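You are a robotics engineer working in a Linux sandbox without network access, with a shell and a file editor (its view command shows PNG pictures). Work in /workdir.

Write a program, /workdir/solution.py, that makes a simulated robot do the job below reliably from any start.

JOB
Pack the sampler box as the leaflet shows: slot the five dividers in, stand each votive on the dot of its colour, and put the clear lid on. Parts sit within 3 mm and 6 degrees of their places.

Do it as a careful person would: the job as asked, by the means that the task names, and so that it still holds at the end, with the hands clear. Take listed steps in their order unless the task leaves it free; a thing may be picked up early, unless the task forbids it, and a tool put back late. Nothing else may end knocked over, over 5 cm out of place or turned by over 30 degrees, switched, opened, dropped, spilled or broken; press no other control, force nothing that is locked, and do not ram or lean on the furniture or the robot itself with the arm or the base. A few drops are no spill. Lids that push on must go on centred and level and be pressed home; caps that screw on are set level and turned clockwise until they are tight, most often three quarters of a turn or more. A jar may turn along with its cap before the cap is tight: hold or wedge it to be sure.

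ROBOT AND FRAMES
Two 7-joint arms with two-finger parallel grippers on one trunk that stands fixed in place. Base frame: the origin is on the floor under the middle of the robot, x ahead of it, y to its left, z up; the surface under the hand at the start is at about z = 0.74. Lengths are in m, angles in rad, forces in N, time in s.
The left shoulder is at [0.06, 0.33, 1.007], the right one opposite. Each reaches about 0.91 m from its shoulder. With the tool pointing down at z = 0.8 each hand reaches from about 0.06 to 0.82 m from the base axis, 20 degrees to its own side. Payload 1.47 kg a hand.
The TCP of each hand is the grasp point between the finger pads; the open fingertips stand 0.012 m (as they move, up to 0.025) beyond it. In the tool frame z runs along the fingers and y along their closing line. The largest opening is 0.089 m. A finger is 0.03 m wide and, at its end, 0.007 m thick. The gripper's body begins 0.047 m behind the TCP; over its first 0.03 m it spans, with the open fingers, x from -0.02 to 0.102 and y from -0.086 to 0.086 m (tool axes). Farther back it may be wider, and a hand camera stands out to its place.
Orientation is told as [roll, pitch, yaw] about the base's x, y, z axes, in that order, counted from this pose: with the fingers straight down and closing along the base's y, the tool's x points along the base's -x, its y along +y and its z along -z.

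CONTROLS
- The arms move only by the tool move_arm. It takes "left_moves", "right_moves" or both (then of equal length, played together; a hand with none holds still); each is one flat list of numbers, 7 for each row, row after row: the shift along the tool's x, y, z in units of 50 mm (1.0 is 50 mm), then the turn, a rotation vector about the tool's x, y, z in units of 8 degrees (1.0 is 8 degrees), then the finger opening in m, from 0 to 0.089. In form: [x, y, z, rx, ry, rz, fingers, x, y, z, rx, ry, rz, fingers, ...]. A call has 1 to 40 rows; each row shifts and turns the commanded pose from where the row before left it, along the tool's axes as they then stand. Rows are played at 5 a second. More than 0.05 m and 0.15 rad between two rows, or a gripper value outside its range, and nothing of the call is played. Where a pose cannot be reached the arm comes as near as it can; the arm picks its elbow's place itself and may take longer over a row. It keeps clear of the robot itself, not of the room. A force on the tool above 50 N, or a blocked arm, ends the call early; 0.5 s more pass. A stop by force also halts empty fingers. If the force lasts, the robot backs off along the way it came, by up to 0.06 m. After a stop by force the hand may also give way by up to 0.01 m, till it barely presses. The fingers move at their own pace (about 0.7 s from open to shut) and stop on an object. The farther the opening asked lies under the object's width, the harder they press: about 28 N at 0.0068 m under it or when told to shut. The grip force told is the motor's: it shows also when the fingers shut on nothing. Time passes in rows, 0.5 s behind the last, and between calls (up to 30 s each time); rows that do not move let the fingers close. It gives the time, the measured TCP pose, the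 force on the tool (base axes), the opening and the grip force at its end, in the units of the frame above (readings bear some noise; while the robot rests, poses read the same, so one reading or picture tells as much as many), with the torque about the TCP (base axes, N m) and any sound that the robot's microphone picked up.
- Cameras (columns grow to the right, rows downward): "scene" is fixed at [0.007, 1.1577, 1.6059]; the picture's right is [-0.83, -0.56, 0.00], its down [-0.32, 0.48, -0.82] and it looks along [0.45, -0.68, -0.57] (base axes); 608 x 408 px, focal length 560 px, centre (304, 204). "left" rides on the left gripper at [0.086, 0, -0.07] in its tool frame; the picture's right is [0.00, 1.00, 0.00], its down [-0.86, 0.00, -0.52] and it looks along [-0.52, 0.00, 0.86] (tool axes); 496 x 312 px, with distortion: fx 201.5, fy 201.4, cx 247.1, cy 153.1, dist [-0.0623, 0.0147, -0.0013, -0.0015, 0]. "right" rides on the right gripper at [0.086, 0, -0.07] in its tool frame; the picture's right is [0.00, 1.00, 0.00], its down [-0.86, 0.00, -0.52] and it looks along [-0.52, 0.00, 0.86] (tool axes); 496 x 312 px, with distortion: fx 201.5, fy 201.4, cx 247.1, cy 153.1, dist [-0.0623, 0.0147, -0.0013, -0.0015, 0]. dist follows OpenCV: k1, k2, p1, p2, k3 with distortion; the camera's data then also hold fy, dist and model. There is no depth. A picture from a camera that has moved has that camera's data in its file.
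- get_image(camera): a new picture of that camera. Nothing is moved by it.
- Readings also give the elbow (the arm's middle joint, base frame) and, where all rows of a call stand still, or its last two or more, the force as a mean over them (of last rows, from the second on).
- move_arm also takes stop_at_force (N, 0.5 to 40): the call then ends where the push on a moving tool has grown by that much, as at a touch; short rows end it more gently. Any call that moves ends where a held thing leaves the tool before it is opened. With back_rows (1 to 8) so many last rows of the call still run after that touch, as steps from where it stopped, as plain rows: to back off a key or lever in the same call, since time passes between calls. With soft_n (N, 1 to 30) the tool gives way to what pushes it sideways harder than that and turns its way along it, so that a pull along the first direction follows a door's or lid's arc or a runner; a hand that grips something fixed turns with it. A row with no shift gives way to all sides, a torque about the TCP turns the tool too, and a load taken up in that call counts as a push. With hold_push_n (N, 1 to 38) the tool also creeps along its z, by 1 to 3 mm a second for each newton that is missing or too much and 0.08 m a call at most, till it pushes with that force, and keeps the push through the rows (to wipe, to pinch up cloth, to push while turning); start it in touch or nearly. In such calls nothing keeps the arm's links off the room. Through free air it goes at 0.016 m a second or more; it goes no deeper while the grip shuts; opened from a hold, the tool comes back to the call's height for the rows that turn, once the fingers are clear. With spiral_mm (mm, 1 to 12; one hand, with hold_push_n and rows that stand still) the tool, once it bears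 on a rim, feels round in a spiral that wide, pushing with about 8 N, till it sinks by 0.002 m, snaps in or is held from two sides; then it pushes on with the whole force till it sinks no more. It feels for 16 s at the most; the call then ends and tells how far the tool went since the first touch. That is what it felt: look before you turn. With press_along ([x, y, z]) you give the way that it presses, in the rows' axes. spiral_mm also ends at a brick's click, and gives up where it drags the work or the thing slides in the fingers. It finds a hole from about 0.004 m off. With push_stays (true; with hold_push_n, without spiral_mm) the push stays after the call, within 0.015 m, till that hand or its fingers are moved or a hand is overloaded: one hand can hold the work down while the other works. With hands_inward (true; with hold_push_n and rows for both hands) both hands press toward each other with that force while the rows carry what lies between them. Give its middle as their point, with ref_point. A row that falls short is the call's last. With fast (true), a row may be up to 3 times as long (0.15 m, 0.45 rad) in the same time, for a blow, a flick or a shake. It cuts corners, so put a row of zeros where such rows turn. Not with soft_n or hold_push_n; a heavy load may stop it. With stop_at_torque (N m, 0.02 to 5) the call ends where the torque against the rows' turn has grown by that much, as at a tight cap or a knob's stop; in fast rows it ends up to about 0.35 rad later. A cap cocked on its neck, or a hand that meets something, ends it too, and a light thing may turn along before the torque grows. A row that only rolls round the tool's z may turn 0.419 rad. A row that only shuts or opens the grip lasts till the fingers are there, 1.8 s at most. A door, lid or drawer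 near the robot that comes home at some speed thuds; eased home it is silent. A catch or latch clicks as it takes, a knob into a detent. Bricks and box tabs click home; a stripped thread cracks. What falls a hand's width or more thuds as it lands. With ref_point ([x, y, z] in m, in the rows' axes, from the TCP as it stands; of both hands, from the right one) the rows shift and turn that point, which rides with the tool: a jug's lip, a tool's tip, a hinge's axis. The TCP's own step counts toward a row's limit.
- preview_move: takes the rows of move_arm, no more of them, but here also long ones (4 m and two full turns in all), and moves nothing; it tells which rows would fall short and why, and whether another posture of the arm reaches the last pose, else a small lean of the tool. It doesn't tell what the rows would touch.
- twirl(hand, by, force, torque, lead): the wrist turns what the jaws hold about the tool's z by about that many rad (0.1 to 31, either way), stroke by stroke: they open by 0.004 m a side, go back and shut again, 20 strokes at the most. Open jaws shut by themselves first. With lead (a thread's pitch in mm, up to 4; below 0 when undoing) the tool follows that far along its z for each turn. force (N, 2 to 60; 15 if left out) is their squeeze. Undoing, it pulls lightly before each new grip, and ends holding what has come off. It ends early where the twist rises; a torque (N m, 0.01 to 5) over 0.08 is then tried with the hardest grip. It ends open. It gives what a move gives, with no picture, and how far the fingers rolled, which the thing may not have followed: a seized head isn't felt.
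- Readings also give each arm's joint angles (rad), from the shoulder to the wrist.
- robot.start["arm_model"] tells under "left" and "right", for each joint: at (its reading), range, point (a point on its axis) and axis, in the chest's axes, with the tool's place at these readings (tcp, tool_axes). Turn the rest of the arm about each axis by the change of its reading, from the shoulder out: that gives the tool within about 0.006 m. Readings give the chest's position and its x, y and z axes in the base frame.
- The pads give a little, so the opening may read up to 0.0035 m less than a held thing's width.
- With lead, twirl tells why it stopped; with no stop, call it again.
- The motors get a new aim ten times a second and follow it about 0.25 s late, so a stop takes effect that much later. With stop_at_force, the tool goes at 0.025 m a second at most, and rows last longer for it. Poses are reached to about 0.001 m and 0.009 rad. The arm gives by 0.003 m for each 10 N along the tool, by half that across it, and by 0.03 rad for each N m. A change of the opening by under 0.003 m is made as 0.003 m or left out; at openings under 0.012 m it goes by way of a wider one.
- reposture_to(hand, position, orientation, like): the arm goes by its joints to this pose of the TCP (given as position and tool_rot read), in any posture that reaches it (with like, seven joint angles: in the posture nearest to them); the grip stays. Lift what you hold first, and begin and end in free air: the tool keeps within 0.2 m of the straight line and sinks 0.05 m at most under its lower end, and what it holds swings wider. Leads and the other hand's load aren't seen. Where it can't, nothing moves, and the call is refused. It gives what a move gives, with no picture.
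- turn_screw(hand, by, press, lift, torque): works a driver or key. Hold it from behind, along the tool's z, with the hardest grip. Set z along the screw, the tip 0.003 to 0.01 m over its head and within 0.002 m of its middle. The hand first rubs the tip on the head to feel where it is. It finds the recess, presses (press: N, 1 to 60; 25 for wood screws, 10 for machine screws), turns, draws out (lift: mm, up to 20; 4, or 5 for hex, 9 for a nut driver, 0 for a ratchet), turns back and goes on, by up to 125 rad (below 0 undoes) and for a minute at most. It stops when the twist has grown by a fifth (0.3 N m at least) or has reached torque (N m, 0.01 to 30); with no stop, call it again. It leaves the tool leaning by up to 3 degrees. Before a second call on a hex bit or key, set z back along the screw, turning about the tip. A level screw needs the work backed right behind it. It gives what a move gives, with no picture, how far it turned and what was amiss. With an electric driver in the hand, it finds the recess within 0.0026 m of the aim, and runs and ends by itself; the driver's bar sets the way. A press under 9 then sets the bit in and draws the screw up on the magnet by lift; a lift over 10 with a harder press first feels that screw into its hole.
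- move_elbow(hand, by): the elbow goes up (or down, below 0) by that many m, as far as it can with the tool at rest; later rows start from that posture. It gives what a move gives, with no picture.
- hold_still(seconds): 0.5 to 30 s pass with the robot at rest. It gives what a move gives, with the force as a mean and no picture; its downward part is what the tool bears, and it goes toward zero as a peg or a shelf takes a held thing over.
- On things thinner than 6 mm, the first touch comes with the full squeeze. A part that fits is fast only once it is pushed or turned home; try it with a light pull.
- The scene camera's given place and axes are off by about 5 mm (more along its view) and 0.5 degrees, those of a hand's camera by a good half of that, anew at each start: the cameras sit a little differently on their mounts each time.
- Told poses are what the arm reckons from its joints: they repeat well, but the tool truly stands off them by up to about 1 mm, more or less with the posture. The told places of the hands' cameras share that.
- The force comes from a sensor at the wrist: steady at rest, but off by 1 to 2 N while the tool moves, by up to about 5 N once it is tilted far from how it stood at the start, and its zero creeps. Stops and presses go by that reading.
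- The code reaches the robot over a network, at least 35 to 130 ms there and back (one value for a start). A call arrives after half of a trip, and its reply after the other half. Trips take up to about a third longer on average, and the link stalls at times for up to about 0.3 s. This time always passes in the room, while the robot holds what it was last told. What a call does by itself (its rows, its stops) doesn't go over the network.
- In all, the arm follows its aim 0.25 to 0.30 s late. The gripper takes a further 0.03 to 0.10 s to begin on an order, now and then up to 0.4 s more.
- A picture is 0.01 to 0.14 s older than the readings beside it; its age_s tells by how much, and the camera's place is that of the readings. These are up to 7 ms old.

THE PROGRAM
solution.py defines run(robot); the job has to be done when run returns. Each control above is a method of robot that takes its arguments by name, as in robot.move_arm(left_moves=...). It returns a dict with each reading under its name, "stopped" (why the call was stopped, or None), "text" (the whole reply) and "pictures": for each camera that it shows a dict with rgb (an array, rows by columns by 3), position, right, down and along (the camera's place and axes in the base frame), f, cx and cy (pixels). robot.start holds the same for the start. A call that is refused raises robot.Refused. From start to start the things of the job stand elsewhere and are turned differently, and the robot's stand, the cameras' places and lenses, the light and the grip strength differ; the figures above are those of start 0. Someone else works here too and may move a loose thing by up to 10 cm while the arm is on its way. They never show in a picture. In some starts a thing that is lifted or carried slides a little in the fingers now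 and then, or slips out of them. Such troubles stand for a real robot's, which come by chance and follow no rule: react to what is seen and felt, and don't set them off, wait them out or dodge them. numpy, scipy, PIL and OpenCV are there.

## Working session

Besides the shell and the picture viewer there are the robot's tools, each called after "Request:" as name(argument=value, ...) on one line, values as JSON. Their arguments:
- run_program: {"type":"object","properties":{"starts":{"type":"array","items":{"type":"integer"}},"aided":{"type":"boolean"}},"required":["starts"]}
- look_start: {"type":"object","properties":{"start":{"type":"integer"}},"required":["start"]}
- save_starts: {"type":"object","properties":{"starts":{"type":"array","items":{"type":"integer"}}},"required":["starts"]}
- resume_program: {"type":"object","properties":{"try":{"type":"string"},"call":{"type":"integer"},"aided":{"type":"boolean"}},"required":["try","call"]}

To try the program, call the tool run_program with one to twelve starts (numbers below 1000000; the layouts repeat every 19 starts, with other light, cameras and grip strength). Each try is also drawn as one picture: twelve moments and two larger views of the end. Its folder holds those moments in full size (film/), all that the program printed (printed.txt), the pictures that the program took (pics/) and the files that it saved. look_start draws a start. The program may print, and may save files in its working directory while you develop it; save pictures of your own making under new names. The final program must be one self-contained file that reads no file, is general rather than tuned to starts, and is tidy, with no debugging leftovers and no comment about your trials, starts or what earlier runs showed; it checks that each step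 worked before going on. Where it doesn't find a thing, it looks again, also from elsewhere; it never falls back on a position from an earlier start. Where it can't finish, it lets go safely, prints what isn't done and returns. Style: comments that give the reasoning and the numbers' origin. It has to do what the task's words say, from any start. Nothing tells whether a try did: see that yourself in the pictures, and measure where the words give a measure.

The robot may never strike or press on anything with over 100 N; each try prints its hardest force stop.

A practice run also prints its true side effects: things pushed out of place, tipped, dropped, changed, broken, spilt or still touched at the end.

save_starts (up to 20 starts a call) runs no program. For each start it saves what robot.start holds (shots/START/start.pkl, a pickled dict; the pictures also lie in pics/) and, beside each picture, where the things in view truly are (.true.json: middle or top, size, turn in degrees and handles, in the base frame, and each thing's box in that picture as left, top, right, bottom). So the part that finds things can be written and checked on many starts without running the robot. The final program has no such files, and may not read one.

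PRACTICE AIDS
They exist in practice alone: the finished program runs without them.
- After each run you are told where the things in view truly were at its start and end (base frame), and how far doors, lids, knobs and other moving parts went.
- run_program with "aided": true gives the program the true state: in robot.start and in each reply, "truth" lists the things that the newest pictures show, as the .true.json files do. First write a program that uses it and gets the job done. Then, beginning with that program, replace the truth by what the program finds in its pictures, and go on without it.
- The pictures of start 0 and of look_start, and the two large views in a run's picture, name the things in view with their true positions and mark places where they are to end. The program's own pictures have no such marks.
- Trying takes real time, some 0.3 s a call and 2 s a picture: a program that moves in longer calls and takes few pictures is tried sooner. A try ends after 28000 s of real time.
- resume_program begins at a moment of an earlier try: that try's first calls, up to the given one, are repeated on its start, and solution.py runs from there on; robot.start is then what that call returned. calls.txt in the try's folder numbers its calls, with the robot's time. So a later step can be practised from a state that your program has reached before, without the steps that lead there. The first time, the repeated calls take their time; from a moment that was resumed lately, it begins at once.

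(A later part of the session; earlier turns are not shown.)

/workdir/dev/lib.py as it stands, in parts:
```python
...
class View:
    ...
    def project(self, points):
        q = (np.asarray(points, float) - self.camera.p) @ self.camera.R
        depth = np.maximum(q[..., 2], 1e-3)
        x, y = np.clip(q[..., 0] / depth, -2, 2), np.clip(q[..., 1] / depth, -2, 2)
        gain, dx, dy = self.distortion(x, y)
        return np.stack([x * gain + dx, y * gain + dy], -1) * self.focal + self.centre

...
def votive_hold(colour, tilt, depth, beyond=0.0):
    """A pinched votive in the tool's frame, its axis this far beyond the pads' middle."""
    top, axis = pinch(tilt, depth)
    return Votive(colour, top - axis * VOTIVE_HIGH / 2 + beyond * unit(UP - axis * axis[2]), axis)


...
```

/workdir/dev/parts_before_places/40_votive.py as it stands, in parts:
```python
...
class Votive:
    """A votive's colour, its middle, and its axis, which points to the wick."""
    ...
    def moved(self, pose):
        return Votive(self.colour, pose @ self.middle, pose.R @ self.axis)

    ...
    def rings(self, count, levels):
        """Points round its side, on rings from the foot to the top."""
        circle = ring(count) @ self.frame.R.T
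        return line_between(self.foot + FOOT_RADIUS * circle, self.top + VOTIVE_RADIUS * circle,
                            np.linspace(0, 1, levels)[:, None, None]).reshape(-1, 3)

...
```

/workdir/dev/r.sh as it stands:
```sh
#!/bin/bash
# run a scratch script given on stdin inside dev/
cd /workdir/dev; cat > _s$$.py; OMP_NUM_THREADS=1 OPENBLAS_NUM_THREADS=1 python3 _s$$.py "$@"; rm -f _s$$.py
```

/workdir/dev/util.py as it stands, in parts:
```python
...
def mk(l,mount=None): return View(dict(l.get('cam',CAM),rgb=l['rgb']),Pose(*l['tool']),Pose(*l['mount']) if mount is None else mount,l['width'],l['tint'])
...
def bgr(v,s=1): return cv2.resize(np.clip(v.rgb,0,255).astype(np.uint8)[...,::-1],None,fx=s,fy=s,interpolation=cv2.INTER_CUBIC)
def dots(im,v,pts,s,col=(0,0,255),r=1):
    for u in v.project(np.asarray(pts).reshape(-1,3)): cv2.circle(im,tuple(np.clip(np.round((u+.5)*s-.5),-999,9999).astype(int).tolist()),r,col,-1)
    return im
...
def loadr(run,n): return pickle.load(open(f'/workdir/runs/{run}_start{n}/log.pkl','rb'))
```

```bash
cd /workdir/dev; f() { sed -n "$2,$3p" ../runs/045_start$1/dbg.txt | sed 's/ el=\[.*as=[0-9.]*//' | cut -c1-190; }; echo == 420; f 420 548 600; echo == 432; f 432 240 300
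```

```text
== 420
lowered (0.1 0.3 -0.2 | 0.04 0.15 0.06) [0.7, -0.4, 0.1]
  mv l n=2 t=567.4 p=[658.9, -100.0, 808.2] miss=[0.0, 0.0, 0.0] [0.0, 0.0, 0.0] F=[0.3, -0.2, -0.3] w=0.0445/0  
  mv l n=7 t=569.5 p=[659.0, -99.9, 893.2] miss=[-0.1, -0.1, -0.0] [0.0, 0.0, -0.0] F=[0.4, -0.2, -0.1] w=0.0445/0  
  [pic 84 left set_votive_in/stand_votive/work t=570 cpu=47]
box (586.9 -47.3 0.0 | 0.00 0.00 175.17) sup 0.92 n 188
check 8 red(-77.6 51.5 772.0 | 0.00 0.00 1.00) sup 0.88 n 35 off 0.6
  mv l n=20 t=574.8 p=[786.6, 204.1, 875.6] miss=[-0.4, -0.1, -0.7] [0.1, -0.1, -0.3] F=[0.0, 0.0, -0.2] w=0.0885/0  
  [pic 85 left view_of/<genexpr>/inspect t=575 cpu=47]
votive yellow(832.3 199.1 768.7 | 0.00 -0.00 1.00)! sup 0.89 n 25 hinted old
  mv l n=17 t=580.5 p=[422.7, 126.6, 975.9] miss=[0.3, 0.1, -0.4] [-0.0, -0.2, -0.2] F=[0.3, -0.3, 0.0] w=0.0885/0  
  [pic 86 left view_of/bare_spots/note_places t=580 cpu=49]
plan left yellow(832.3 199.1 768.7 | 0.00 -0.00 1.00)! hold yellow(-5.1 0.0 29.7 | 0.34 0.00 -0.94) gap 10.4
  mv l n=17 t=588.1 p=[827.4, 199.8, 883.3] miss=[0.3, 0.1, 0.2] [0.1, -0.2, 0.3] F=[0.4, 0.0, -0.7] w=0.0495/0  
  [pic 87 left take_votive/stand_votive/work t=588 cpu=52]
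votive yellow(830.5 200.4 772.6 | 0.00 -0.00 1.00) sup 0.55 n 24 hinted old
votive purple(942.5 261.9 769.2 | 0.00 -0.00 1.00) sup 0.07 n 3 hinted 
near yellow(832.3 199.1 768.7 | 0.00 -0.00 1.00) rise -3.7
  mv l n=2 t=589.4 p=[827.3, 199.8, 883.3] miss=[0.2, 0.1, 0.2] [0.1, -0.1, 0.3] F=[0.4, 0.1, -0.6] w=0.0495/0  
  mv l n=3 t=590.6 p=[826.8, 200.3, 842.5] miss=[-0.6, -0.3, 0.7] [-0.0, -0.0, -0.4] F=[0.2, -0.3, -0.1] w=0.0495/0  
  mv l n=10 t=593.2 p=[827.3, 200.1, 798.4] miss=[0.2, -0.2, 0.1] [-0.1, 0.1, -0.4] F=[0.7, -0.3, -0.3] w=0.0495/0  
  mv l n=2 t=594.3 p=[827.4, 200.1, 798.8] miss=[0.4, -0.1, -0.3] [-0.2, 0.1, 0.2] F=[0.8, -0.7, 0.3] w=0.0382/28  
  mv l n=7 t=596.3 p=[827.0, 199.6, 858.8] miss=[0.2, 0.4, -0.4] [0.1, -0.2, 0.3] F=[0.4, 0.0, -0.7] w=0.0382/28  
place gap 0.1
aside yellow(400.0 150.0 765.0 | 0.00 0.00 1.00)
  mv l n=18 t=600.9 p=[395.9, 147.7, 874.9] miss=[0.4, 0.7, 0.2] [0.2, -0.2, 0.2] F=[0.8, 0.0, -0.7] w=0.0382/27  
  [pic 88 left see_held_votive/set_votive_aside/stand_votive t=601 cpu=52]
held yellow(-10.3 1.3 27.8 | 0.34 -0.00 -0.94) sup 0.26 n 8
slid yellow(-4.9 0.4 27.2 | 0.35 -0.01 -0.94) sup 0.22 n 6
  mv l n=4 t=602.5 p=[394.6, 147.6, 824.7] miss=[-0.8, 0.3, -0.3] [-0.1, -0.2, -0.1] F=[0.6, -0.3, -0.8] w=0.0382/28  
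  mv l n=8 t=604.7 p=[395.7, 147.4, 798.8] miss=[2.9, 0.9, -7.6] [-0.1, -0.1, -0.1] F=[0.3, 0.1, -0.9] w=0.0374/28 stopped in row 8 (left hand): the force on the tool changed by as much as w
lowered (1.5 0.9 -3.8 | -0.08 -0.12 -0.10) [0.3, 0.1, -0.9]
  mv l n=2 t=605.9 p=[395.7, 147.3, 798.8] miss=[-0.0, 0.1, -0.0] [0.0, 0.0, 0.0] F=[0.3, -0.2, -0.5] w=0.0503/0  
  mv l n=5 t=607.5 p=[395.1, 147.8, 858.1] miss=[-0.6, -0.5, 0.5] [0.0, -0.0, -0.0] F=[0.2, -0.2, 0.1] w=0.0503/0  
  mv l n=15 t=611.1 p=[382.2, 158.4, 875.1] miss=[0.1, 0.3, -0.1] [0.0, 0.3, -0.2] F=[0.3, 0.0, 0.0] w=0.0889/0  
  [pic 89 left view_of/<genexpr>/inspect t=611 cpu=53]
votive yellow(401.4 146.7 754.8 | 0.00 -0.00 1.00) sup 0.39 n 17  old
votive yellow(411.8 147.4 742.6 | 0.00 0.00 1.00) sup 0.32 n 14 hinted 
  mv l n=15 t=614.9 p=[402.0, 169.4, 875.0] miss=[0.3, -0.3, 0.0] [0.3, -0.1, 0.2] F=[0.4, -0.1, -0.5] w=0.0889/0  
  [pic 90 left view_of/<genexpr>/inspect t=615 cpu=53]
votive yellow(417.1 152.1 744.5 | -0.00 -0.00 1.00) sup 0.32 n 14  old
votive yellow(405.1 145.0 749.1 | 0.00 -0.00 1.00) sup 0.36 n 16 hinted 
  mv l n=24 t=620.5 p=[385.6, 135.7, 875.0] miss=[-0.5, 0.8, 0.0] [0.2, 0.2, 0.2] F=[0.5, -0.1, -0.2] w=0.0889/0  
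  [pic 91 left view_of/<genexpr>/inspect t=620 cpu=53]
votive yellow(401.6 142.5 752.6 | -0.00 0.00 1.00) sup 0.45 n 20 hinted old
inspected yellow(407.8 145.8 759.0 | 0.90 0.42 0.04) sup 0.85 n 112
  mv l n=15 t=629.8 p=[422.6, 126.6, 975.8] miss=[0.3, 0.1, -0.3] [0.2, 0.0, 0.2] F=[0.6, 0.1, -0.4] w=0.0889/0  
  [pic 92 left view_of/bare_spots/note_places t=630 cpu=59]
votive yellow(408.1 145.2 758.9 | 0.91 0.42 0.03) sup 0.89 n 39 hinted old
  mv l n=18 t=645.1 p=[279.2, 580.0, 1020.6] miss=[-0.8, -0.0, -0.6] [-0.1, -0.0, 0.1] F=[0.3, -0.3, -0.5] w=0.0889/0  
plan right yellow(407.8 145.8 759.0 | 0.90 0.42 0.04)! hold yellow(-0.1 0.0 21.4 | 0.87 0.00 -0.50) gap 7.5
  mv r n=20 t=652.1 p=[421.5, 141.5, 862.9] miss=[0.2, -0.7, -0.6] [-0.0, 0.2, 0.1] F=[-0.7, 0.6, -0.2] w=0.0495/0  
  [pic 93 right take_votive/stand_votive/work t=652 cpu=70]
votive yellow(408.2 144.6 758.4 | 0.91 0.42 0.04)! sup 0.95 n 42 hinted old
== 432
  [pic 45 left view_of/bare_spots/note_places t=290 cpu=18]
plan left blue(742.8 152.6 772.5 | 0.00 0.00 1.00)! hold blue(2.6 0.0 30.4 | -0.17 0.00 -0.98) gap 8.9
  mv l n=20 t=298.9 p=[741.5, 150.2, 887.4] miss=[0.1, -0.6, 0.4] [0.0, 0.1, 0.2] F=[-0.7, 0.4, 0.0] w=0.0500/0  
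  [pic 46 left take_votive/stand_votive/work t=299 cpu=22]
votive red(675.8 220.8 772.0 | 0.00 0.00 1.00)! sup 0.79 n 30 hinted old
votive blue(743.8 221.2 771.2 | -0.00 0.00 1.00)! sup 1.00 n 33 hinted old
votive blue(743.5 152.7 772.8 | -0.00 0.00 1.00)! sup 0.73 n 32 hinted old
votive purple(760.1 58.6 772.5 | -0.00 -0.00 1.00) sup 0.68 n 30 hinted old
votive white(676.0 152.1 774.2 | 0.00 -0.00 1.00) sup 0.61 n 27 hinted old
votive red(803.3 159.8 770.8 | 0.00 -0.00 1.00)! sup 0.97 n 32 hinted old
near blue(743.5 152.7 772.8 | -0.00 0.00 1.00) rise 0.2
  mv l n=2 t=300.4 p=[741.7, 150.3, 887.9] miss=[0.3, -0.1, 0.4] [0.0, 0.1, 0.2] F=[-0.7, 0.0, -0.2] w=0.0500/0  
  mv l n=3 t=301.6 p=[742.4, 150.1, 848.5] miss=[-0.1, -0.8, -0.2] [0.0, 0.1, 0.2] F=[-0.6, 0.3, 0.0] w=0.0500/0  
  mv l n=11 t=304.4 p=[741.6, 150.8, 803.6] miss=[-0.2, 0.3, -0.3] [-0.1, 0.1, -0.3] F=[-0.7, 0.3, 0.0] w=0.0500/0  
  mv l n=2 t=305.8 p=[741.6, 150.8, 803.8] miss=[-0.1, 0.2, -0.4] [-0.0, 0.1, -0.2] F=[-0.7, 0.5, 0.0] w=0.0372/28  
  mv l n=7 t=307.7 p=[741.5, 150.2, 863.5] miss=[0.4, -0.1, -0.3] [-0.2, -0.2, 0.3] F=[-0.7, 0.2, -1.0] w=0.0372/28  
place gap -inf
aside blue(400.0 150.0 765.0 | 0.00 0.00 1.00)
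  elbow left [0.31 0.26 1.14] [ 0.3  0.9  0.1  1.  -0.3  1.2 -1.9] aside 0.01 309.3 (0.1 0.2 -0.7 | -0.05 -0.14 0.22)
  mv l n=15 t=312.9 p=[398.7, 148.5, 873.6] miss=[-0.4, 0.0, 1.5] [0.1, -0.1, -0.1] F=[-0.6, 0.3, -0.6] w=0.0372/28  
  [pic 47 left see_held_votive/set_votive_aside/stand_votive t=313 cpu=23]
held blue(1.4 0.1 30.8 | -0.17 -0.00 -0.98) sup 1.00 n 30
  mv l n=4 t=314.5 p=[397.7, 146.9, 825.1] miss=[-0.0, -0.1, 0.5] [0.2, -0.1, -0.1] F=[-0.7, 0.3, -0.4] w=0.0372/28  
  mv l n=8 t=316.8 p=[398.1, 146.9, 795.8] miss=[-1.1, -0.4, -4.1] [0.2, -0.1, -0.1] F=[-0.9, 0.5, 0.5] w=0.0372/28 stopped in row 8 (left hand): the force on the tool changed by as much as 
lowered (-0.4 -0.4 -0.1 | 0.19 -0.09 -0.08) [-0.9, 0.5, 0.5]
  mv l n=2 t=317.9 p=[398.1, 147.0, 795.8] miss=[-0.1, 0.1, 0.0] [0.0, 0.0, 0.0] F=[-0.7, 0.4, -0.2] w=0.0500/0  
  mv l n=5 t=319.5 p=[397.8, 146.6, 855.6] miss=[0.5, -0.2, 0.1] [0.0, -0.0, 0.0] F=[-0.6, 0.3, -0.1] w=0.0500/0  
  mv l n=20 t=326.8 p=[427.4, 125.2, 980.0] miss=[0.4, -0.6, 0.1] [-0.1, -0.2, 0.2] F=[-0.6, 0.5, -0.1] w=0.0888/0  
  [pic 48 left view_of/bare_spots/note_places t=327 cpu=26]
votive blue(399.3 148.8 763.8 | 0.00 0.00 1.00) sup 0.95 n 42 hinted old
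plan left blue(743.8 221.2 771.2 | -0.00 0.00 1.00)! hold blue(0.0 0.0 30.6 | 0.00 0.00 -1.00) gap 12.0
  mv l n=15 t=333.4 p=[744.2, 221.3, 886.6] miss=[0.4, -0.2, 0.2] [0.0, -0.1, 0.2] F=[-0.9, 0.6, -0.1] w=0.0500/0  
  [pic 49 left take_votive/stand_votive/work t=333 cpu=28]
votive red(673.2 220.0 771.1 | 0.00 0.00 1.00)! sup 0.91 n 32  old
votive blue(742.3 220.0 772.2 | 0.00 0.00 1.00)! sup 0.86 n 38 hinted old
votive red(801.8 158.7 773.6 | 0.00 0.00 1.00)! sup 0.75 n 33 hinted old
near blue(742.3 220.0 772.2 | 0.00 0.00 1.00) rise 0.8
  mv l n=2 t=334.8 p=[742.5, 219.4, 888.7] miss=[-0.1, 0.5, -0.2] [0.0, -0.1, 0.2] F=[-0.4, 0.6, -0.1] w=0.0500/0  
  mv l n=4 t=336.1 p=[742.7, 220.5, 848.3] miss=[-0.1, -0.6, 0.2] [0.0, 0.0, -0.3] F=[-0.5, 0.6, 0.0] w=0.0500/0  
  mv l n=10 t=338.8 p=[742.7, 220.4, 803.2] miss=[-0.1, -0.5, 0.3] [0.0, 0.0, -0.3] F=[-0.7, 0.6, -0.2] w=0.0500/0  
  mv l n=2 t=339.9 p=[742.8, 220.4, 803.3] miss=[0.1, -0.4, 0.1] [0.0, 0.0, -0.2] F=[-0.6, 0.6, 0.0] w=0.0372/28  
  mv l n=8 t=342.1 p=[743.1, 220.0, 863.7] miss=[0.4, -0.2, -0.2] [0.0, 0.0, 0.2] F=[-0.6, 0.6, -0.5] w=0.0372/28  
place gap -inf
aside blue(400.0 30.0 765.0 | 0.00 0.00 1.00)
  mv l n=16 t=346.1 p=[399.8, 30.3, 874.6] miss=[-0.3, -0.1, 0.4] [-0.2, -0.1, -0.1] F=[-0.8, 0.6, -0.5] w=0.0372/28  
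  [pic 50 left see_held_votive/set_votive_aside/stand_votive t=346 cpu=29]
held blue(0.1 0.1 30.4 | 0.00 -0.00 -1.00) sup 0.89 n 25
  mv l n=4 t=347.8 p=[400.2, 30.2, 824.8] miss=[0.2, -0.2, 0.6] [0.2, -0.0, -0.1] F=[-0.6, 0.4, -0.3] w=0.0372/28  
  mv l n=8 t=350.1 p=[399.8, 30.2, 795.5] miss=[-0.1, 0.1, -4.1] [0.2, -0.0, -0.1] F=[-0.9, 1.2, 0.7] w=0.0372/28 stopped in row 8 (left hand): the force on the tool changed by as much as wa
lowered (-0.1 0.1 -0.1 | 0.17 -0.05 -0.07) [-0.9, 1.2, 0.7]
  mv l n=2 t=351.2 p=[399.8, 30.2, 795.5] miss=[0.0, 0.0, 0.0] [0.0, 0.0, 0.0] F=[-0.7, 0.8, 0.0] w=0.0500/0  
  mv l n=6 t=353.1 p=[400.1, 29.8, 855.7] miss=[0.5, -0.1, -0.2] [-0.0, 0.0, -0.0] F=[-0.8, 0.6, 0.1] w=0.0500/0  
  mv l n=6 t=354.9 p=[387.7, 42.1, 875.2] miss=[-0.5, -1.1, -0.2] [-0.2, 0.1, -0.0] F=[-0.7, 0.4, -0.1] w=0.0888/0  
  [pic 51 left view_of/<genexpr>/inspect t=355 cpu=29]
votive blue(400.0 29.3 763.9 | 0.00 0.00 1.00)! sup 0.95 n 42 hinted old
votive white(351.4 16.5 779.9 | -0.00 0.00 1.00) sup 0.28 n 11 hinted 
  mv l n=21 t=361.3 p=[280.7, 580.3, 1019.0] miss=[0.7, -0.3, 1.0] [0.0, -0.3, 0.2] F=[-0.7, 0.7, 0.1] w=0.0888/0  
plan right blue(400.0 29.3 763.9 | 0.00 0.00 1.00)! hold blue(0.0 0.0 32.6 | 0.00 0.00 -1.00) gap 12.0
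  mv r n=19 t=367.5 p=[400.3, 30.1, 881.9] miss=[0.6, -0.7, -0.4] [0.3, -0.2, 0.3] F=[0.3, -0.4, -0.3] w=0.0500/0  
  [pic 52 right take_votive/stand_votive/work t=368 cpu=31]
votive blue(399.8 29.5 764.8 | 0.00 0.00 1.00)! sup 0.98 n 43 hinted old
```

```bash
cd /workdir/dev; f() { sed -n "$2,$3p" ../runs/045_start$1/dbg.txt | sed 's/ el=\[.*as=[0-9.]*//' | cut -c1-190; }; echo == 423; f 423 340 400
```

```text
== 423
votive blue(691.9 419.6 773.3 | 0.00 0.00 1.00)! sup 0.93 n 26 hinted old
votive green(556.9 419.8 772.4 | -0.00 0.00 1.00)! sup 1.00 n 34  old
near red(624.7 419.8 772.4 | -0.00 0.00 1.00) rise 0.6
  mv l n=2 t=392.4 p=[625.6, 419.8, 890.9] miss=[0.6, 0.1, -0.4] [-0.2, -0.0, 0.3] F=[0.0, -0.1, -0.4] w=0.0504/0  
  mv l n=4 t=393.9 p=[625.0, 419.8, 850.0] miss=[0.0, 0.0, 0.5] [-0.2, -0.0, 0.3] F=[0.0, 0.0, -0.3] w=0.0504/0  
  mv l n=10 t=396.5 p=[625.2, 420.3, 805.4] miss=[0.3, -0.5, 0.1] [-0.2, -0.0, 0.3] F=[0.0, 0.3, -0.2] w=0.0504/0  
  mv l n=2 t=398.1 p=[625.2, 420.3, 805.4] miss=[0.2, -0.3, 0.1] [-0.1, 0.0, -0.3] F=[0.1, 0.6, 0.0] w=0.0372/28  
  mv l n=8 t=400.4 p=[625.4, 420.4, 865.6] miss=[0.5, -0.5, -0.1] [0.3, -0.0, -0.3] F=[0.3, 0.1, -0.7] w=0.0367/28  
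place gap 5.7
  mv l n=14 t=404.0 p=[590.9, 191.3, 871.6] miss=[0.3, 0.3, 0.9] [-0.1, -0.2, -0.3] F=[0.1, 0.0, -1.0] w=0.0367/28  
  [pic 54 left see_held_votive/set_votive_in/stand_votive t=404 cpu=28]
held red(-1.4 0.8 32.5 | 0.00 0.00 -1.00) sup 0.54 n 15
slid red(0.6 0.2 28.6 | 0.00 0.00 -1.00) sup 0.82 n 23
box (544.9 110.0 0.0 | 0.00 0.00 94.34) sup 0.94 n 309
place gap 1.8
  mv l n=3 t=405.8 p=[591.0, 192.6, 868.2] miss=[0.2, -0.5, 0.4] [0.2, 0.2, 0.2] F=[0.0, 0.0, -0.5] w=0.0367/28  
  [pic 55 left see_held_votive/set_votive_in/stand_votive t=406 cpu=29]
held red(-4.0 -1.0 32.4 | -0.00 0.00 -1.00) sup 0.39 n 11
slid red(1.3 0.2 28.0 | 0.03 0.00 -1.00) sup 0.85 n 23
box (544.7 109.9 0.0 | 0.00 0.00 94.35) sup 0.96 n 299
place gap 0.9
  mv l n=12 t=409.4 p=[424.8, 123.8, 983.6] miss=[-0.3, 0.4, 0.5] [0.2, -0.2, -0.1] F=[0.1, -0.1, -0.8] w=0.0367/28  
  [pic 56 left view_of/bare_spots/note_places t=409 cpu=29]
votive red(332.7 167.3 770.3 | 0.00 0.00 1.00) sup 0.27 n 12 hinted 
aside red(370.0 60.0 765.0 | 0.00 0.00 1.00)
  mv l n=10 t=414.5 p=[370.0, 60.5, 874.8] miss=[-0.6, -0.4, 0.2] [-0.0, -0.1, -0.3] F=[-0.1, 0.1, -0.9] w=0.0367/28  
  [pic 57 left see_held_votive/set_votive_aside/stand_votive t=414 cpu=31]
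held red(-1.7 0.1 32.4 | 0.00 0.00 -1.00) sup 0.68 n 19
  mv l n=4 t=416.3 p=[371.4, 59.2, 827.0] miss=[-0.0, 0.1, 0.4] [0.0, -0.1, 0.3] F=[-0.1, -0.2, -0.6] w=0.0367/28  
  mv l n=8 t=418.9 p=[372.0, 58.8, 794.2] miss=[0.7, 0.1, -0.8] [0.0, -0.0, 0.3] F=[0.0, 0.0, 0.2] w=0.0367/28 stopped in row 8 (left hand): the force on the tool changed by as much as was a
lowered (0.7 0.1 3.2 | 0.00 -0.01 0.34) [0.0, 0.0, 0.2]
  mv l n=2 t=420.2 p=[372.0, 58.8, 794.2] miss=[0.0, 0.0, 0.0] [0.0, 0.0, 0.0] F=[0.0, 0.3, -0.3] w=0.0496/0  
  mv l n=6 t=422.1 p=[371.1, 59.2, 854.1] miss=[-1.0, 0.1, 0.1] [0.0, 0.0, -0.0] F=[0.2, 0.0, -0.4] w=0.0496/0  
  mv l n=11 t=425.0 p=[327.6, 174.7, 880.6] miss=[-0.6, 0.7, 1.0] [-0.0, 0.2, 0.0] F=[0.0, 0.0, -0.2] w=0.0888/0  
  [pic 58 left view_of/<genexpr>/inspect t=425 cpu=32]
votive red(345.0 167.5 769.0 | 0.00 0.00 1.00) sup 0.00 n 0  old
votive red(310.0 220.0 769.0 | 0.00 0.00 1.00) sup 0.00 n 0  old
votive red(371.5 58.0 765.1 | -0.00 0.00 1.00)! sup 0.89 n 25 hinted old
votive white(283.0 131.9 772.0 | 0.00 0.00 1.00) sup 0.36 n 16 hinted 
  mv l n=15 t=428.9 p=[346.0, 185.8, 881.1] miss=[-0.1, 0.1, 0.5] [0.1, 0.2, -0.1] F=[-0.2, 0.5, -0.3] w=0.0888/0  
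  [pic 59 left view_of/<genexpr>/inspect t=429 cpu=32]
votive white(294.7 131.0 779.5 | -0.00 0.00 1.00) sup 0.25 n 11  old
  mv l n=24 t=434.6 p=[332.0, 154.8, 880.8] miss=[0.0, 0.0, 0.8] [0.1, -0.0, -0.0] F=[0.0, 0.0, -0.1] w=0.0888/0  
  [pic 60 left view_of/<genexpr>/inspect t=435 cpu=32]
votive red(371.8 57.2 764.1 | 0.00 0.00 1.00)! sup 0.95 n 42 hinted old
inspected red(345.0 167.5 769.0 | 0.00 0.00 1.00) sup 0.00 n 0
plan left red(371.8 57.2 764.1 | 0.00 0.00 1.00)! hold red(0.0 0.0 32.6 | 0.00 0.00 -1.00) gap 12.0
  elbow left [-0.02  0.32  1.29] [ 0.1 -0.4  0.5  2.7  0.2  0.9  1.1] aside 0.05 439.0 (-0.1 0.2 0.2 | 0.08 0.06 -0.43)
  mv l n=6 t=441.3 p=[345.5, 120.6, 881.4] miss=[-0.4, -0.0, 0.1] [0.2, 0.1, -0.1] F=[0.3, 0.1, -0.3] w=0.0496/0  
  mv l n=10 t=444.0 p=[371.8, 56.9, 881.2] miss=[0.2, 0.2, 0.5] [-0.1, 0.3, -0.2] F=[0.0, 0.2, -0.2] w=0.0496/0  
  [pic 61 left take_votive/stand_votive/work t=444 cpu=35]
votive red(370.7 58.8 763.6 | 0.00 0.00 1.00)! sup 1.00 n 44 hinted old
votive white(299.1 135.9 771.4 | 0.00 0.00 1.00) sup 0.20 n 9 hinted 
near red(370.7 58.8 763.6 | 0.00 0.00 1.00) rise 1.4
  mv l n=2 t=445.5 p=[371.3, 59.0, 882.3] miss=[-0.4, -0.6, 0.2] [-0.1, 0.3, -0.2] F=[0.1, 0.2, -0.4] w=0.0496/0  
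  mv l n=3 t=446.8 p=[371.0, 58.2, 842.0] miss=[-0.1, 0.2, 0.5] [0.2, -0.1, -0.2] F=[0.0, 0.1, -0.2] w=0.0496/0  
  mv l n=10 t=449.5 p=[371.0, 58.6, 797.5] miss=[-0.3, -0.1, -0.0] [0.2, -0.1, -0.2] F=[0.4, 0.0, -0.2] w=0.0496/0  
  mv l n=2 t=451.0 p=[371.0, 58.6, 797.7] miss=[-0.2, -0.1, -0.2] [0.2, -0.1, -0.1] F=[0.2, -0.1, 0.0] w=0.0376/28  
  mv l n=7 t=453.0 p=[371.7, 58.6, 857.7] miss=[0.2, -0.5, -0.2] [-0.2, -0.1, -0.2] F=[0.2, 0.1, -0.6] w=0.0376/28  
place gap 5.9
  mv l n=13 t=456.6 p=[590.8, 192.0, 871.9] miss=[0.2, -0.4, 0.7] [-0.1, -0.2, 0.2] F=[0.2, -0.1, -0.7] w=0.0376/28  
```

```bash
cd /workdir/dev; ./r.sh <<'E'
from util import *
L=loadr('045',420)
ims=[]
v0=Votive('yellow',[0.8323,0.1991,0.7687])
for i in (85,87,88):
    v=mk(L[i]); im=bgr(v,4)
    vv=v0 if i<88 else votive_hold('yellow',np.radians(20),0.010).moved(v.tool)
    dots(im,v,vv.rings(24,2),4,(0,0,255),2)
    c=(v.project(vv.middle[None])[0]*4).astype(int)
    x0=int(np.clip(c[0]-260,0,im.shape[1]-520)); y0=int(np.clip(c[1]-260,0,im.shape[0]-520))
    ims.append(im[y0:y0+520,x0:x0+520])
cv2.imwrite('/workdir/v/a.png',np.hstack(ims))
E
sed -n 60,170p parts/40_votive.py
```

```text
    """The view without those of the other votives that could hide this one."""
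    distance = np.linalg.norm(votive.middle - view.camera.p)
    return view.without([other.hull() for other in others
                         if 0.025 < np.linalg.norm(other.middle - votive.middle) < 0.2
                         and np.linalg.norm(other.middle - view.camera.p) < distance])


def fit_votive(views, guess, spread, error=0.008):
    """Fit a votive's place and axis; spread is for x, y, z and two angles of tilt."""
    axes = axes_along(guess.axis)

    def votive(x):
        return Votive(guess.colour, guess.middle + x[:3], unit(axes @ [x[3], x[4], 1.0]))

    nearest = min(np.linalg.norm(view.camera.p - guess.middle) for view in views)
    reach = max(error * views[0].focal[0] / nearest, 2.0)
    fit = Fit(views, lambda x, view: votive(x).edges(view), np.zeros(5), spread,
              [*np.geomspace(reach, 2.0, 4)])
    return votive(fit.x), fit


def fit_top(views, guess):
    """Fit the rim of a standing votive's top, which is all that shows of it in the box."""
    fit = Fit(views, lambda x, _: [guess.shifted(np.r_[x, 0.0]).top_edges(40)],
              np.zeros(2), [0.004, 0.004], (5, 3, 2, 2))
    return guess.shifted(np.r_[fit.x, 0.0]), fit


STANDING = [0.01, 0.01, 0.004, 1e-6, 1e-6]
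TOPPLED = [0.01, 0.01, 0.008, 0.5, 0.5]
KNOWN_LEVEL = [0.003, 0.003, 0.0002, 0.005, 0.005]
KNOWN_TILT = [0.004, 0.004, 0.0005, 0.01, 0.01]


def wick_shows(view, votive):
    """Whether a line sticks out of the top. A wick stands out by 20 grey levels or more, grain by 7."""
    to_eye = unit(view.camera.p - votive.top)
    across = np.arange(-10, 11)[:, None] * 0.0005 * unit(np.cross(to_eye, votive.axis))
    pixels = view.project(votive.top + np.linspace(0.002, 0.006, 5)[:, None, None] * votive.axis + across)
    colours = view.sample(view.rgb, pixels, cv2.INTER_CUBIC).mean(0)
    ridge = np.sum((colours[6:-6] - colours[:-12]) * (colours[6:-6] - colours[12:]), axis=1)
    return to_eye @ votive.axis > -0.15 and view.sees(pixels).all() and ridge.max() > 14 ** 2


def colour_middle(views, guess):
    """The place near the guess that lies most in the middle of its colour in all the views."""
    places = guess.middle + np.array(list(itertools.product(np.arange(-0.024, 0.025, 0.002), repeat=3)))
    merit = 0.0
    for view in views:
        mask = view.masks["bright"] if guess.colour == "white" else view.lax_masks[guess.colour]
        blur = 0.8 * VOTIVE_RADIUS * view.focal[0] / np.linalg.norm(view.camera.p - guess.middle)
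        merit += view.sample(cv2.GaussianBlur(mask * view.clear, (0, 0), blur), view.project(places))
    return places[merit.argmax()]


def fit_any_votive(views, guess):
    """The best fit of a votive near this one, standing or toppled in any direction."""
    def best_of(middles, axes, error):
        tries = [fit_votive(views, Votive(guess.colour, middle, axis),
                            STANDING if abs(axis[2]) == 1 else TOPPLED, error)
                 for middle, axis in itertools.product(middles, axes)]
        return max(tries, key=lambda pair: pair[1].support + 0.1 * (abs(pair[0].axis[2]) > 0.9999)
                   + 0.2 * any(wick_shows(view, pair[0]) for view in views))

    # A toppled votive lies flat or leans on something: 70 degrees is near enough to both.
    votive, fit = best_of([guess.middle, colour_middle(views, guess)],
                          [UP, guess.axis, *unit(ring(8) + 0.36 * UP)], 0.008)
    # Its wick and its taper tell its top from its foot.
    for error in (0.012, 0.004):
        votive, fit = best_of([votive.middle], [UP, -UP, votive.axis, -votive.axis], error)
    return votive, fit


def colour_patches(view, chart, mask):
    """How well a votive's patch of this mask fits at each place (0 to about 0.6).

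    Whether it stands or lies, a votive fills a disc 29 mm above the table. Taking off
    the wider surroundings leaves no peak on a large sheet.
    """
    share = view.sample(view.masks[mask] * view.clear, view.project(chart.points(TABLE + 0.029)))
    return (cv2.GaussianBlur(share, (0, 0), 0.010 / chart.step)
            - cv2.GaussianBlur(share, (0, 0), 0.030 / chart.step))


def white_tops(view, chart):
    """The share of a top's rim that is sharp and lighter within; shadows are soft."""
    pixels = view.project(chart.points(TABLE + 0.054))
    light = np.log(view.sample(view.balanced[..., 2].copy(), pixels) + 0.05)
    white = view.sample(view.masks["white"] * view.clear, pixels)
    within, beyond = VOTIVE_RADIUS - 0.0035, VOTIVE_RADIUS + 0.0025
    share = sum(np.clip(10 * (chart.shifted(light, within * out) - chart.shifted(light, beyond * out)), -1, 1)
                * chart.shifted(white, within * out) for out in ring(20)) / 20
    return cv2.GaussianBlur(share, (0, 0), 0.002 / chart.step)


def votive_hints(view, chart, toppled_white):
    """Standing votives at the places where there seem to be any, the likeliest first."""
    merits = [(colour, colour_patches(view, chart, colour) / 0.27) for colour in PAINTS]
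    merits.append(("white", white_tops(view, chart) / 0.72))
    if toppled_white:
        merits.append(("white", colour_patches(view, chart, "bright") / 0.4))
    hints = []
    for colour, merit in merits:
        peaks = (merit > 1) & (merit == ndimage.maximum_filter(merit, round(0.04 / chart.step)))
        hints += [(merit[i, j], Votive(colour, [*chart.xy[i, j], TABLE + 0.029]))
                  for i, j in np.argwhere(peaks)]
    return [votive for _, votive in sorted(hints, key=lambda hint: -hint[0])]
```

View /workdir/v/a.png

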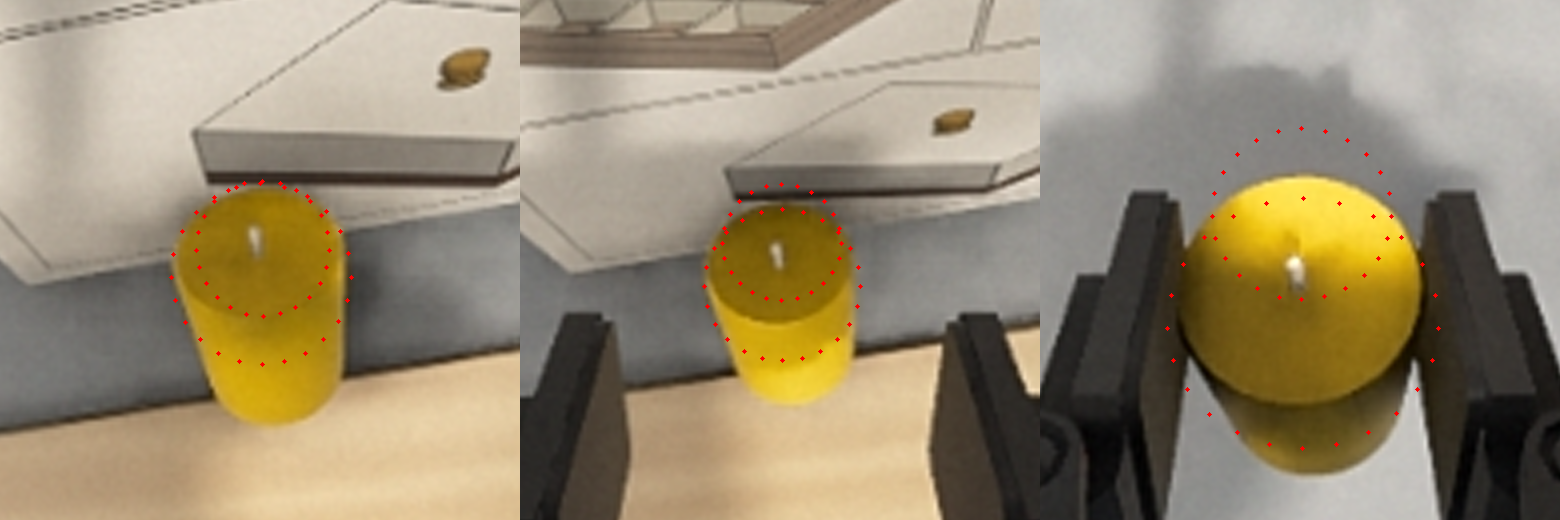

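```bash
cd /workdir/dev; cat parts/20_view.py
```

```text
# ------------------------------------------------------------------------ pictures
# Hue (degrees) and least saturation of each paint once the table is made grey. The
# pale boards reach hue 43 at saturation 0.47, and a blue wall reaches saturation 0.3.
PAINTS = {"red": (-18, 10, 0.45), "yellow": (41, 70, 0.50), "green": (72, 160, 0.28),
          "blue": (200, 238, 0.38), "purple": (250, 315, 0.24)}


def camera_pose(picture):
    axes = np.array([picture["right"], picture["down"], picture["along"]], float).T
    return Pose(picture["position"], Rotation.from_matrix(axes).as_matrix())


class View:
    """One picture of a hand camera, with what is needed to measure in it.

    tint is the camera's colour cast, or None to measure it in this picture; haze is the
    share of white that the clear lid adds to what is seen through it.
    """

    def __init__(self, picture, tool, mount, opening, tint, haze=0.0):
        self.rgb = np.asarray(picture["rgb"], np.float32)
        self.tool, self.camera = tool, tool @ mount
        self.focal = np.array([picture["f"], picture.get("fy", picture["f"])])
        self.centre = np.array([picture["cx"], picture["cy"]])
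        self.dist = np.array(picture.get("dist", np.zeros(5)), float)
        self.size = np.array(self.rgb.shape[1::-1])
        self.clear = np.ones(self.rgb.shape[:2], np.float32)
        self.clear[-22:] = 0          # the gripper's housing shows along the lower edge
        self.clear = self.without([tool @ block_corners(*block) for block in finger_blocks(opening)]).clear
        self.tint = self.table_tint() if tint is None else tint
        balanced = cv2.GaussianBlur(self.rgb, (0, 0), 0.8) / np.float32(self.tint * 255)
        self.balanced = np.maximum(balanced - np.float32(haze), 0.01) / np.float32(1 - haze)
        hue, self.saturation, self.value = cv2.split(
            cv2.cvtColor(self.balanced, cv2.COLOR_RGB2HSV))
        self.hue = (hue + 40) % 360 - 40
        # Where a thing's colour is known, deep shade and glare may take much of it away.
        self.masks, self.lax_masks = self.colour_masks(1.0), self.colour_masks(0.6)

    def table_tint(self):
        """The colour of the bare grey table nearest to the robot; of its lighter half, as shade is bluer."""
        pixels = self.project(Chart([0.27, -0.35], [0.9, 0.5], 0.01).points(TABLE)).reshape(-1, 2)
        grey = np.percentile(self.sample(self.rgb, pixels[self.sees(pixels)][:400]), 75, axis=0)
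        return grey / grey.mean()

    def without(self, hulls):
        """This view with the convex things with these corner points masked out."""
        hidden = np.zeros(self.clear.shape, np.uint8)
        for corners in hulls:
            if np.min((corners - self.camera.p) @ self.camera.R[:, 2]) > 0.005:
                outline = cv2.convexHull(np.round(self.project(corners)).astype(np.int32))
                cv2.fillConvexPoly(hidden, outline, 1)
        view = copy.copy(self)
        view.clear = self.clear * (1 - cv2.dilate(hidden, np.ones((5, 5), np.uint8)))
        return view

    def colour_masks(self, strictness):
        hue, saturation, value = self.hue, self.saturation, self.value / strictness ** 2
        masks = {name: (hue > low) & (hue < high) & (saturation > least * strictness) & (value > 0.2)
                 for name, (low, high, least) in PAINTS.items()}
        # White wax takes on some tan from the boards, so this mask is wide and holds
        # the table as well: white things are told by their edges and their brightness.
        masks["white"] = (saturation < 0.24) & (value > 0.4)
        least = self.balanced.min(2)
        around = cv2.medianBlur(np.uint8(np.clip(least[::4, ::4], 0, 1) * 255), 31) / np.float32(255)
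        masks["bright"] = masks["white"] & (least > 1.12 * cv2.resize(around, least.shape[::-1]))
        masks["brown"] = (hue > 6) & (hue < 31) & (saturation > 0.2)
        masks["brass"] = (hue > 33) & (hue < 60) & (saturation > 0.56)
        return {name: mask.astype(np.float32) for name, mask in masks.items()}

    def distortion(self, x, y):
        k1, k2, p1, p2, k3 = self.dist
        r2 = x * x + y * y
        return (1 + r2 * (k1 + r2 * (k2 + r2 * k3)),
                2 * p1 * x * y + p2 * (r2 + 2 * x * x), p1 * (r2 + 2 * y * y) + 2 * p2 * x * y)

    def project(self, points):
        q = (np.asarray(points, float) - self.camera.p) @ self.camera.R
        depth = np.maximum(q[..., 2], 1e-3)
        x, y = np.clip(q[..., 0] / depth, -2, 2), np.clip(q[..., 1] / depth, -2, 2)
        gain, dx, dy = self.distortion(x, y)
        return np.stack([x * gain + dx, y * gain + dy], -1) * self.focal + self.centre

    def rays(self, pixels):
        seen = (np.asarray(pixels, float) - self.centre) / self.focal
        x, y = seen[..., 0], seen[..., 1]
        for _ in range(8):
            gain, dx, dy = self.distortion(x, y)
            x, y = (seen[..., 0] - dx) / gain, (seen[..., 1] - dy) / gain
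        return unit(np.stack([x, y, np.ones_like(x)], -1) @ self.camera.R.T)

    def on_level(self, pixels, z):
        rays = self.rays(pixels)
        return self.camera.p + rays * ((z - self.camera.p[2]) / np.minimum(rays[..., 2:], -1e-3))

    def sample(self, image, pixels, how=cv2.INTER_LINEAR):
        """The image at these pixels (an array of any shape); 0 outside of it."""
        pixels = np.asarray(pixels, np.float32)
        flat = pixels.reshape(-1, pixels.shape[-2], 2)
        values = cv2.remap(image, flat, None, how, borderMode=cv2.BORDER_CONSTANT)
        return values.reshape(pixels.shape[:-1] + image.shape[2:])

    def sees(self, pixels):
        inside = np.all((pixels > 3) & (pixels < self.size - 4), axis=-1)
        return inside & (self.sample(self.clear, pixels) > 0.99)


class Chart:
    """A level grid over part of the table, onto which pictures are rectified."""

    def __init__(self, low, high, step):
        self.low, self.step = np.array(low[:2], float), step
        self.xy = np.stack(np.meshgrid(np.arange(low[0], high[0], step),
                                       np.arange(low[1], high[1], step), indexing="ij"), -1)

    def points(self, z):
        return np.dstack([self.xy, np.full(self.xy.shape[:2], z)])

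    def holds(self, point):
        """Whether a votive at this point would lie wholly on the chart."""
        return np.all((point[:2] > self.low + 0.03) & (point[:2] < self.xy[-1, -1] - 0.03))

    def shifted(self, image, by):
        """The image's value at each grid point plus by."""
        move = np.float32([[1, 0, by[1] / self.step], [0, 1, by[0] / self.step]])
        return cv2.warpAffine(image, move, image.shape[1::-1],
                              flags=cv2.INTER_LINEAR | cv2.WARP_INVERSE_MAP)


# -------------------------------------------------------------------- edge fitting
class Edges:
    """Points on a model's edges, the edges' directions, and a way out of the thing.

    inside names the mask that must hold just within the edge; with brighter, the
    inside must be the lighter side; shown leaves out points that are hidden. A faint
    edge is straight, brighter, and shows only in the mean of many points.
    """

    def __init__(self, points, along, outward, inside=None, brighter=False, shown=True, faint=False):
        self.points = np.asarray(points, float)
        self.along = np.broadcast_to(along, self.points.shape)
        self.outward = np.broadcast_to(outward, self.points.shape)
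        self.inside, self.brighter, self.shown, self.faint = inside, brighter or faint, shown, faint


def find_edges(view, edges, reach):
    """Search across each model point, up to reach pixels, for the strongest edge.

    Gives the pixels found, the normals, which points are in view and which were found.
    """
    pixels = view.project(edges.points)
    normal = unit(view.project(edges.points + 1e-4 * edges.along) - pixels)[:, ::-1] * [1, -1]
    outward = view.project(edges.points + 1e-4 * edges.outward) - pixels
    normal *= np.where(np.sum(normal * outward, 1) < 0, -1, 1)[:, None]
    step, pad = 0.25, 8
    offsets = np.arange(-round(reach / step) - pad, round(reach / step) + pad + 1) * step
    across = pixels[:, None] + offsets[:, None] * normal[:, None]
    slope = ndimage.gaussian_filter1d(view.sample(view.rgb, across, cv2.INTER_CUBIC),
                                      0.7 / step, axis=1, order=1) / step
    # Blue tells white card from tan wood best.
    strength = -1.5 * slope[..., 2] if edges.brighter else np.linalg.norm(slope, axis=2)
    # Picture grain gives slopes of up to 3 grey levels a pixel.
    least, most = (1.2, 4) if edges.faint else (4, 40)
    if edges.faint:
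        strength = ndimage.uniform_filter1d(np.clip(strength, -12, 12), 11, axis=0)
    peak = (strength >= np.roll(strength, 1, 1)) & (strength > np.roll(strength, -1, 1))
    peak &= np.abs(offsets) <= reach
    if edges.inside:
        within = view.sample(view.lax_masks[edges.inside], across - 2.5 * normal[:, None])
        peak &= within > 0.4
    # Of two edges the nearer wins, unless the other is much the stronger.
    merit = np.where(peak, np.minimum(strength, most) / (1 + (offsets / reach) ** 2), 0)
    best = np.clip(merit.argmax(1), 1, len(offsets) - 2)
    before, top, after = (strength[np.arange(len(best)), best + k] for k in (-1, 0, 1))
    fine = np.clip(0.5 * (before - after) / np.minimum(before - 2 * top + after, -1e-6), -1, 1)
    found = pixels + (offsets[best] + fine * step)[:, None] * normal
    in_view = view.sees(pixels) & edges.shown
    return found, normal, in_view, in_view & (merit.max(1) > 0) & (top > least) & view.sees(found)


def rectangle_edges(pose, half, count, **kind):
    """The sides of a rectangle round the pose's origin, in its xy plane."""
    edges = []
    for axis, sign in itertools.product((0, 1), (-1, 1)):
        out, along = sign * np.eye(3)[axis], np.eye(3)[1 - axis]
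        middle, span = out * half[axis], along * (half[1 - axis] - 0.004)
        edges.append(Edges(pose @ line_points(middle - span, middle + span, count),
                           pose.R @ along, pose.R @ out, **kind))
    return edges


def cone_edges(view, foot, top, foot_radius, top_radius, inside=None):
    """A blunt cone's outline: two tangents, and of each end's rim the arc that joins them."""
    middle, axis, height = (foot + top) / 2, unit(top - foot), np.linalg.norm(top - foot)
    to_eye = view.camera.p - middle
    axes = axes_along(axis, to_eye)
    radius_at_eye = line_between(foot_radius, top_radius, 0.5 + to_eye @ axis / height)
    touch = np.clip(radius_at_eye / (to_eye @ axes[:, 0]), -1, 1)   # cosine of the tangents' place
    circle = ring(28)
    outward = circle @ axes.T
    edges = []
    for end, centre, radius in ((-1, foot, foot_radius), (1, top, top_radius)):
        face_shows = end * (to_eye @ axis) > height / 2
        points = centre - end * BEVEL * axis + (radius - BEVEL * (end > 0)) * outward
        edges.append(Edges(points, np.cross(axis, outward), unit(points - middle), inside,
                           shown=circle[:, 0] <= touch if face_shows else circle[:, 0] > touch))
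    for side in (-1, 1):
        out = axes @ [touch, side * np.sqrt(1 - touch ** 2), 0]
        edges.append(Edges(line_points(foot + foot_radius * out, top + top_radius * out, 8),
                           axis, out, inside, shown=abs(touch) < 0.6))
    return edges


class Fit:
    """Fit the numbers x of model(x, view), a list of Edges, to some views.

    spread tells how far each number may lie from its first guess. Afterwards support
    is the share of the visible model points that lie on an edge, and count their number.
    """

    def __init__(self, views, model, guess, spread, reaches=(6, 4, 2.5, 2)):
        guess, spread = np.array(guess, float), np.array(spread, float)
        self.x = guess.copy()
        for reach in reaches:
            matches = [[np.concatenate(part) for part in
                        zip(*(find_edges(view, edges, reach) for edges in model(self.x, view)))]
                       for view in views]

            def misfit(x):
                parts = []
                for view, (found, normal, _, good) in zip(views, matches):
                    points = np.concatenate([edges.points for edges in model(x, view)])
                    parts.append(np.sum((view.project(points) - found) * normal, 1)[good])
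                return np.concatenate(parts)

            error = misfit(self.x)
            slopes = np.stack([(misfit(self.x + step) - error) / 1e-5
                               for step in 1e-5 * np.eye(len(guess))], 1)
            change = np.zeros(len(guess))
            for width in np.geomspace(reach, 0.2 * reach, 6):
                # Cauchy weights; an edge is good to about a third of a pixel.
                weight = 9 / (1 + ((error + slopes @ change) / width) ** 2) ** 2
                normal_matrix = slopes.T @ (slopes * weight[:, None]) + np.diag(spread ** -2)
                change = np.linalg.solve(normal_matrix, (guess - self.x) / spread ** 2
                                         - slopes.T @ (weight * error))
            self.x = self.x + change
        self.count = int(np.sum(np.abs(misfit(self.x)) < 0.8))
        self.support = self.count / max(sum(match[2].sum() for match in matches), 1)
```

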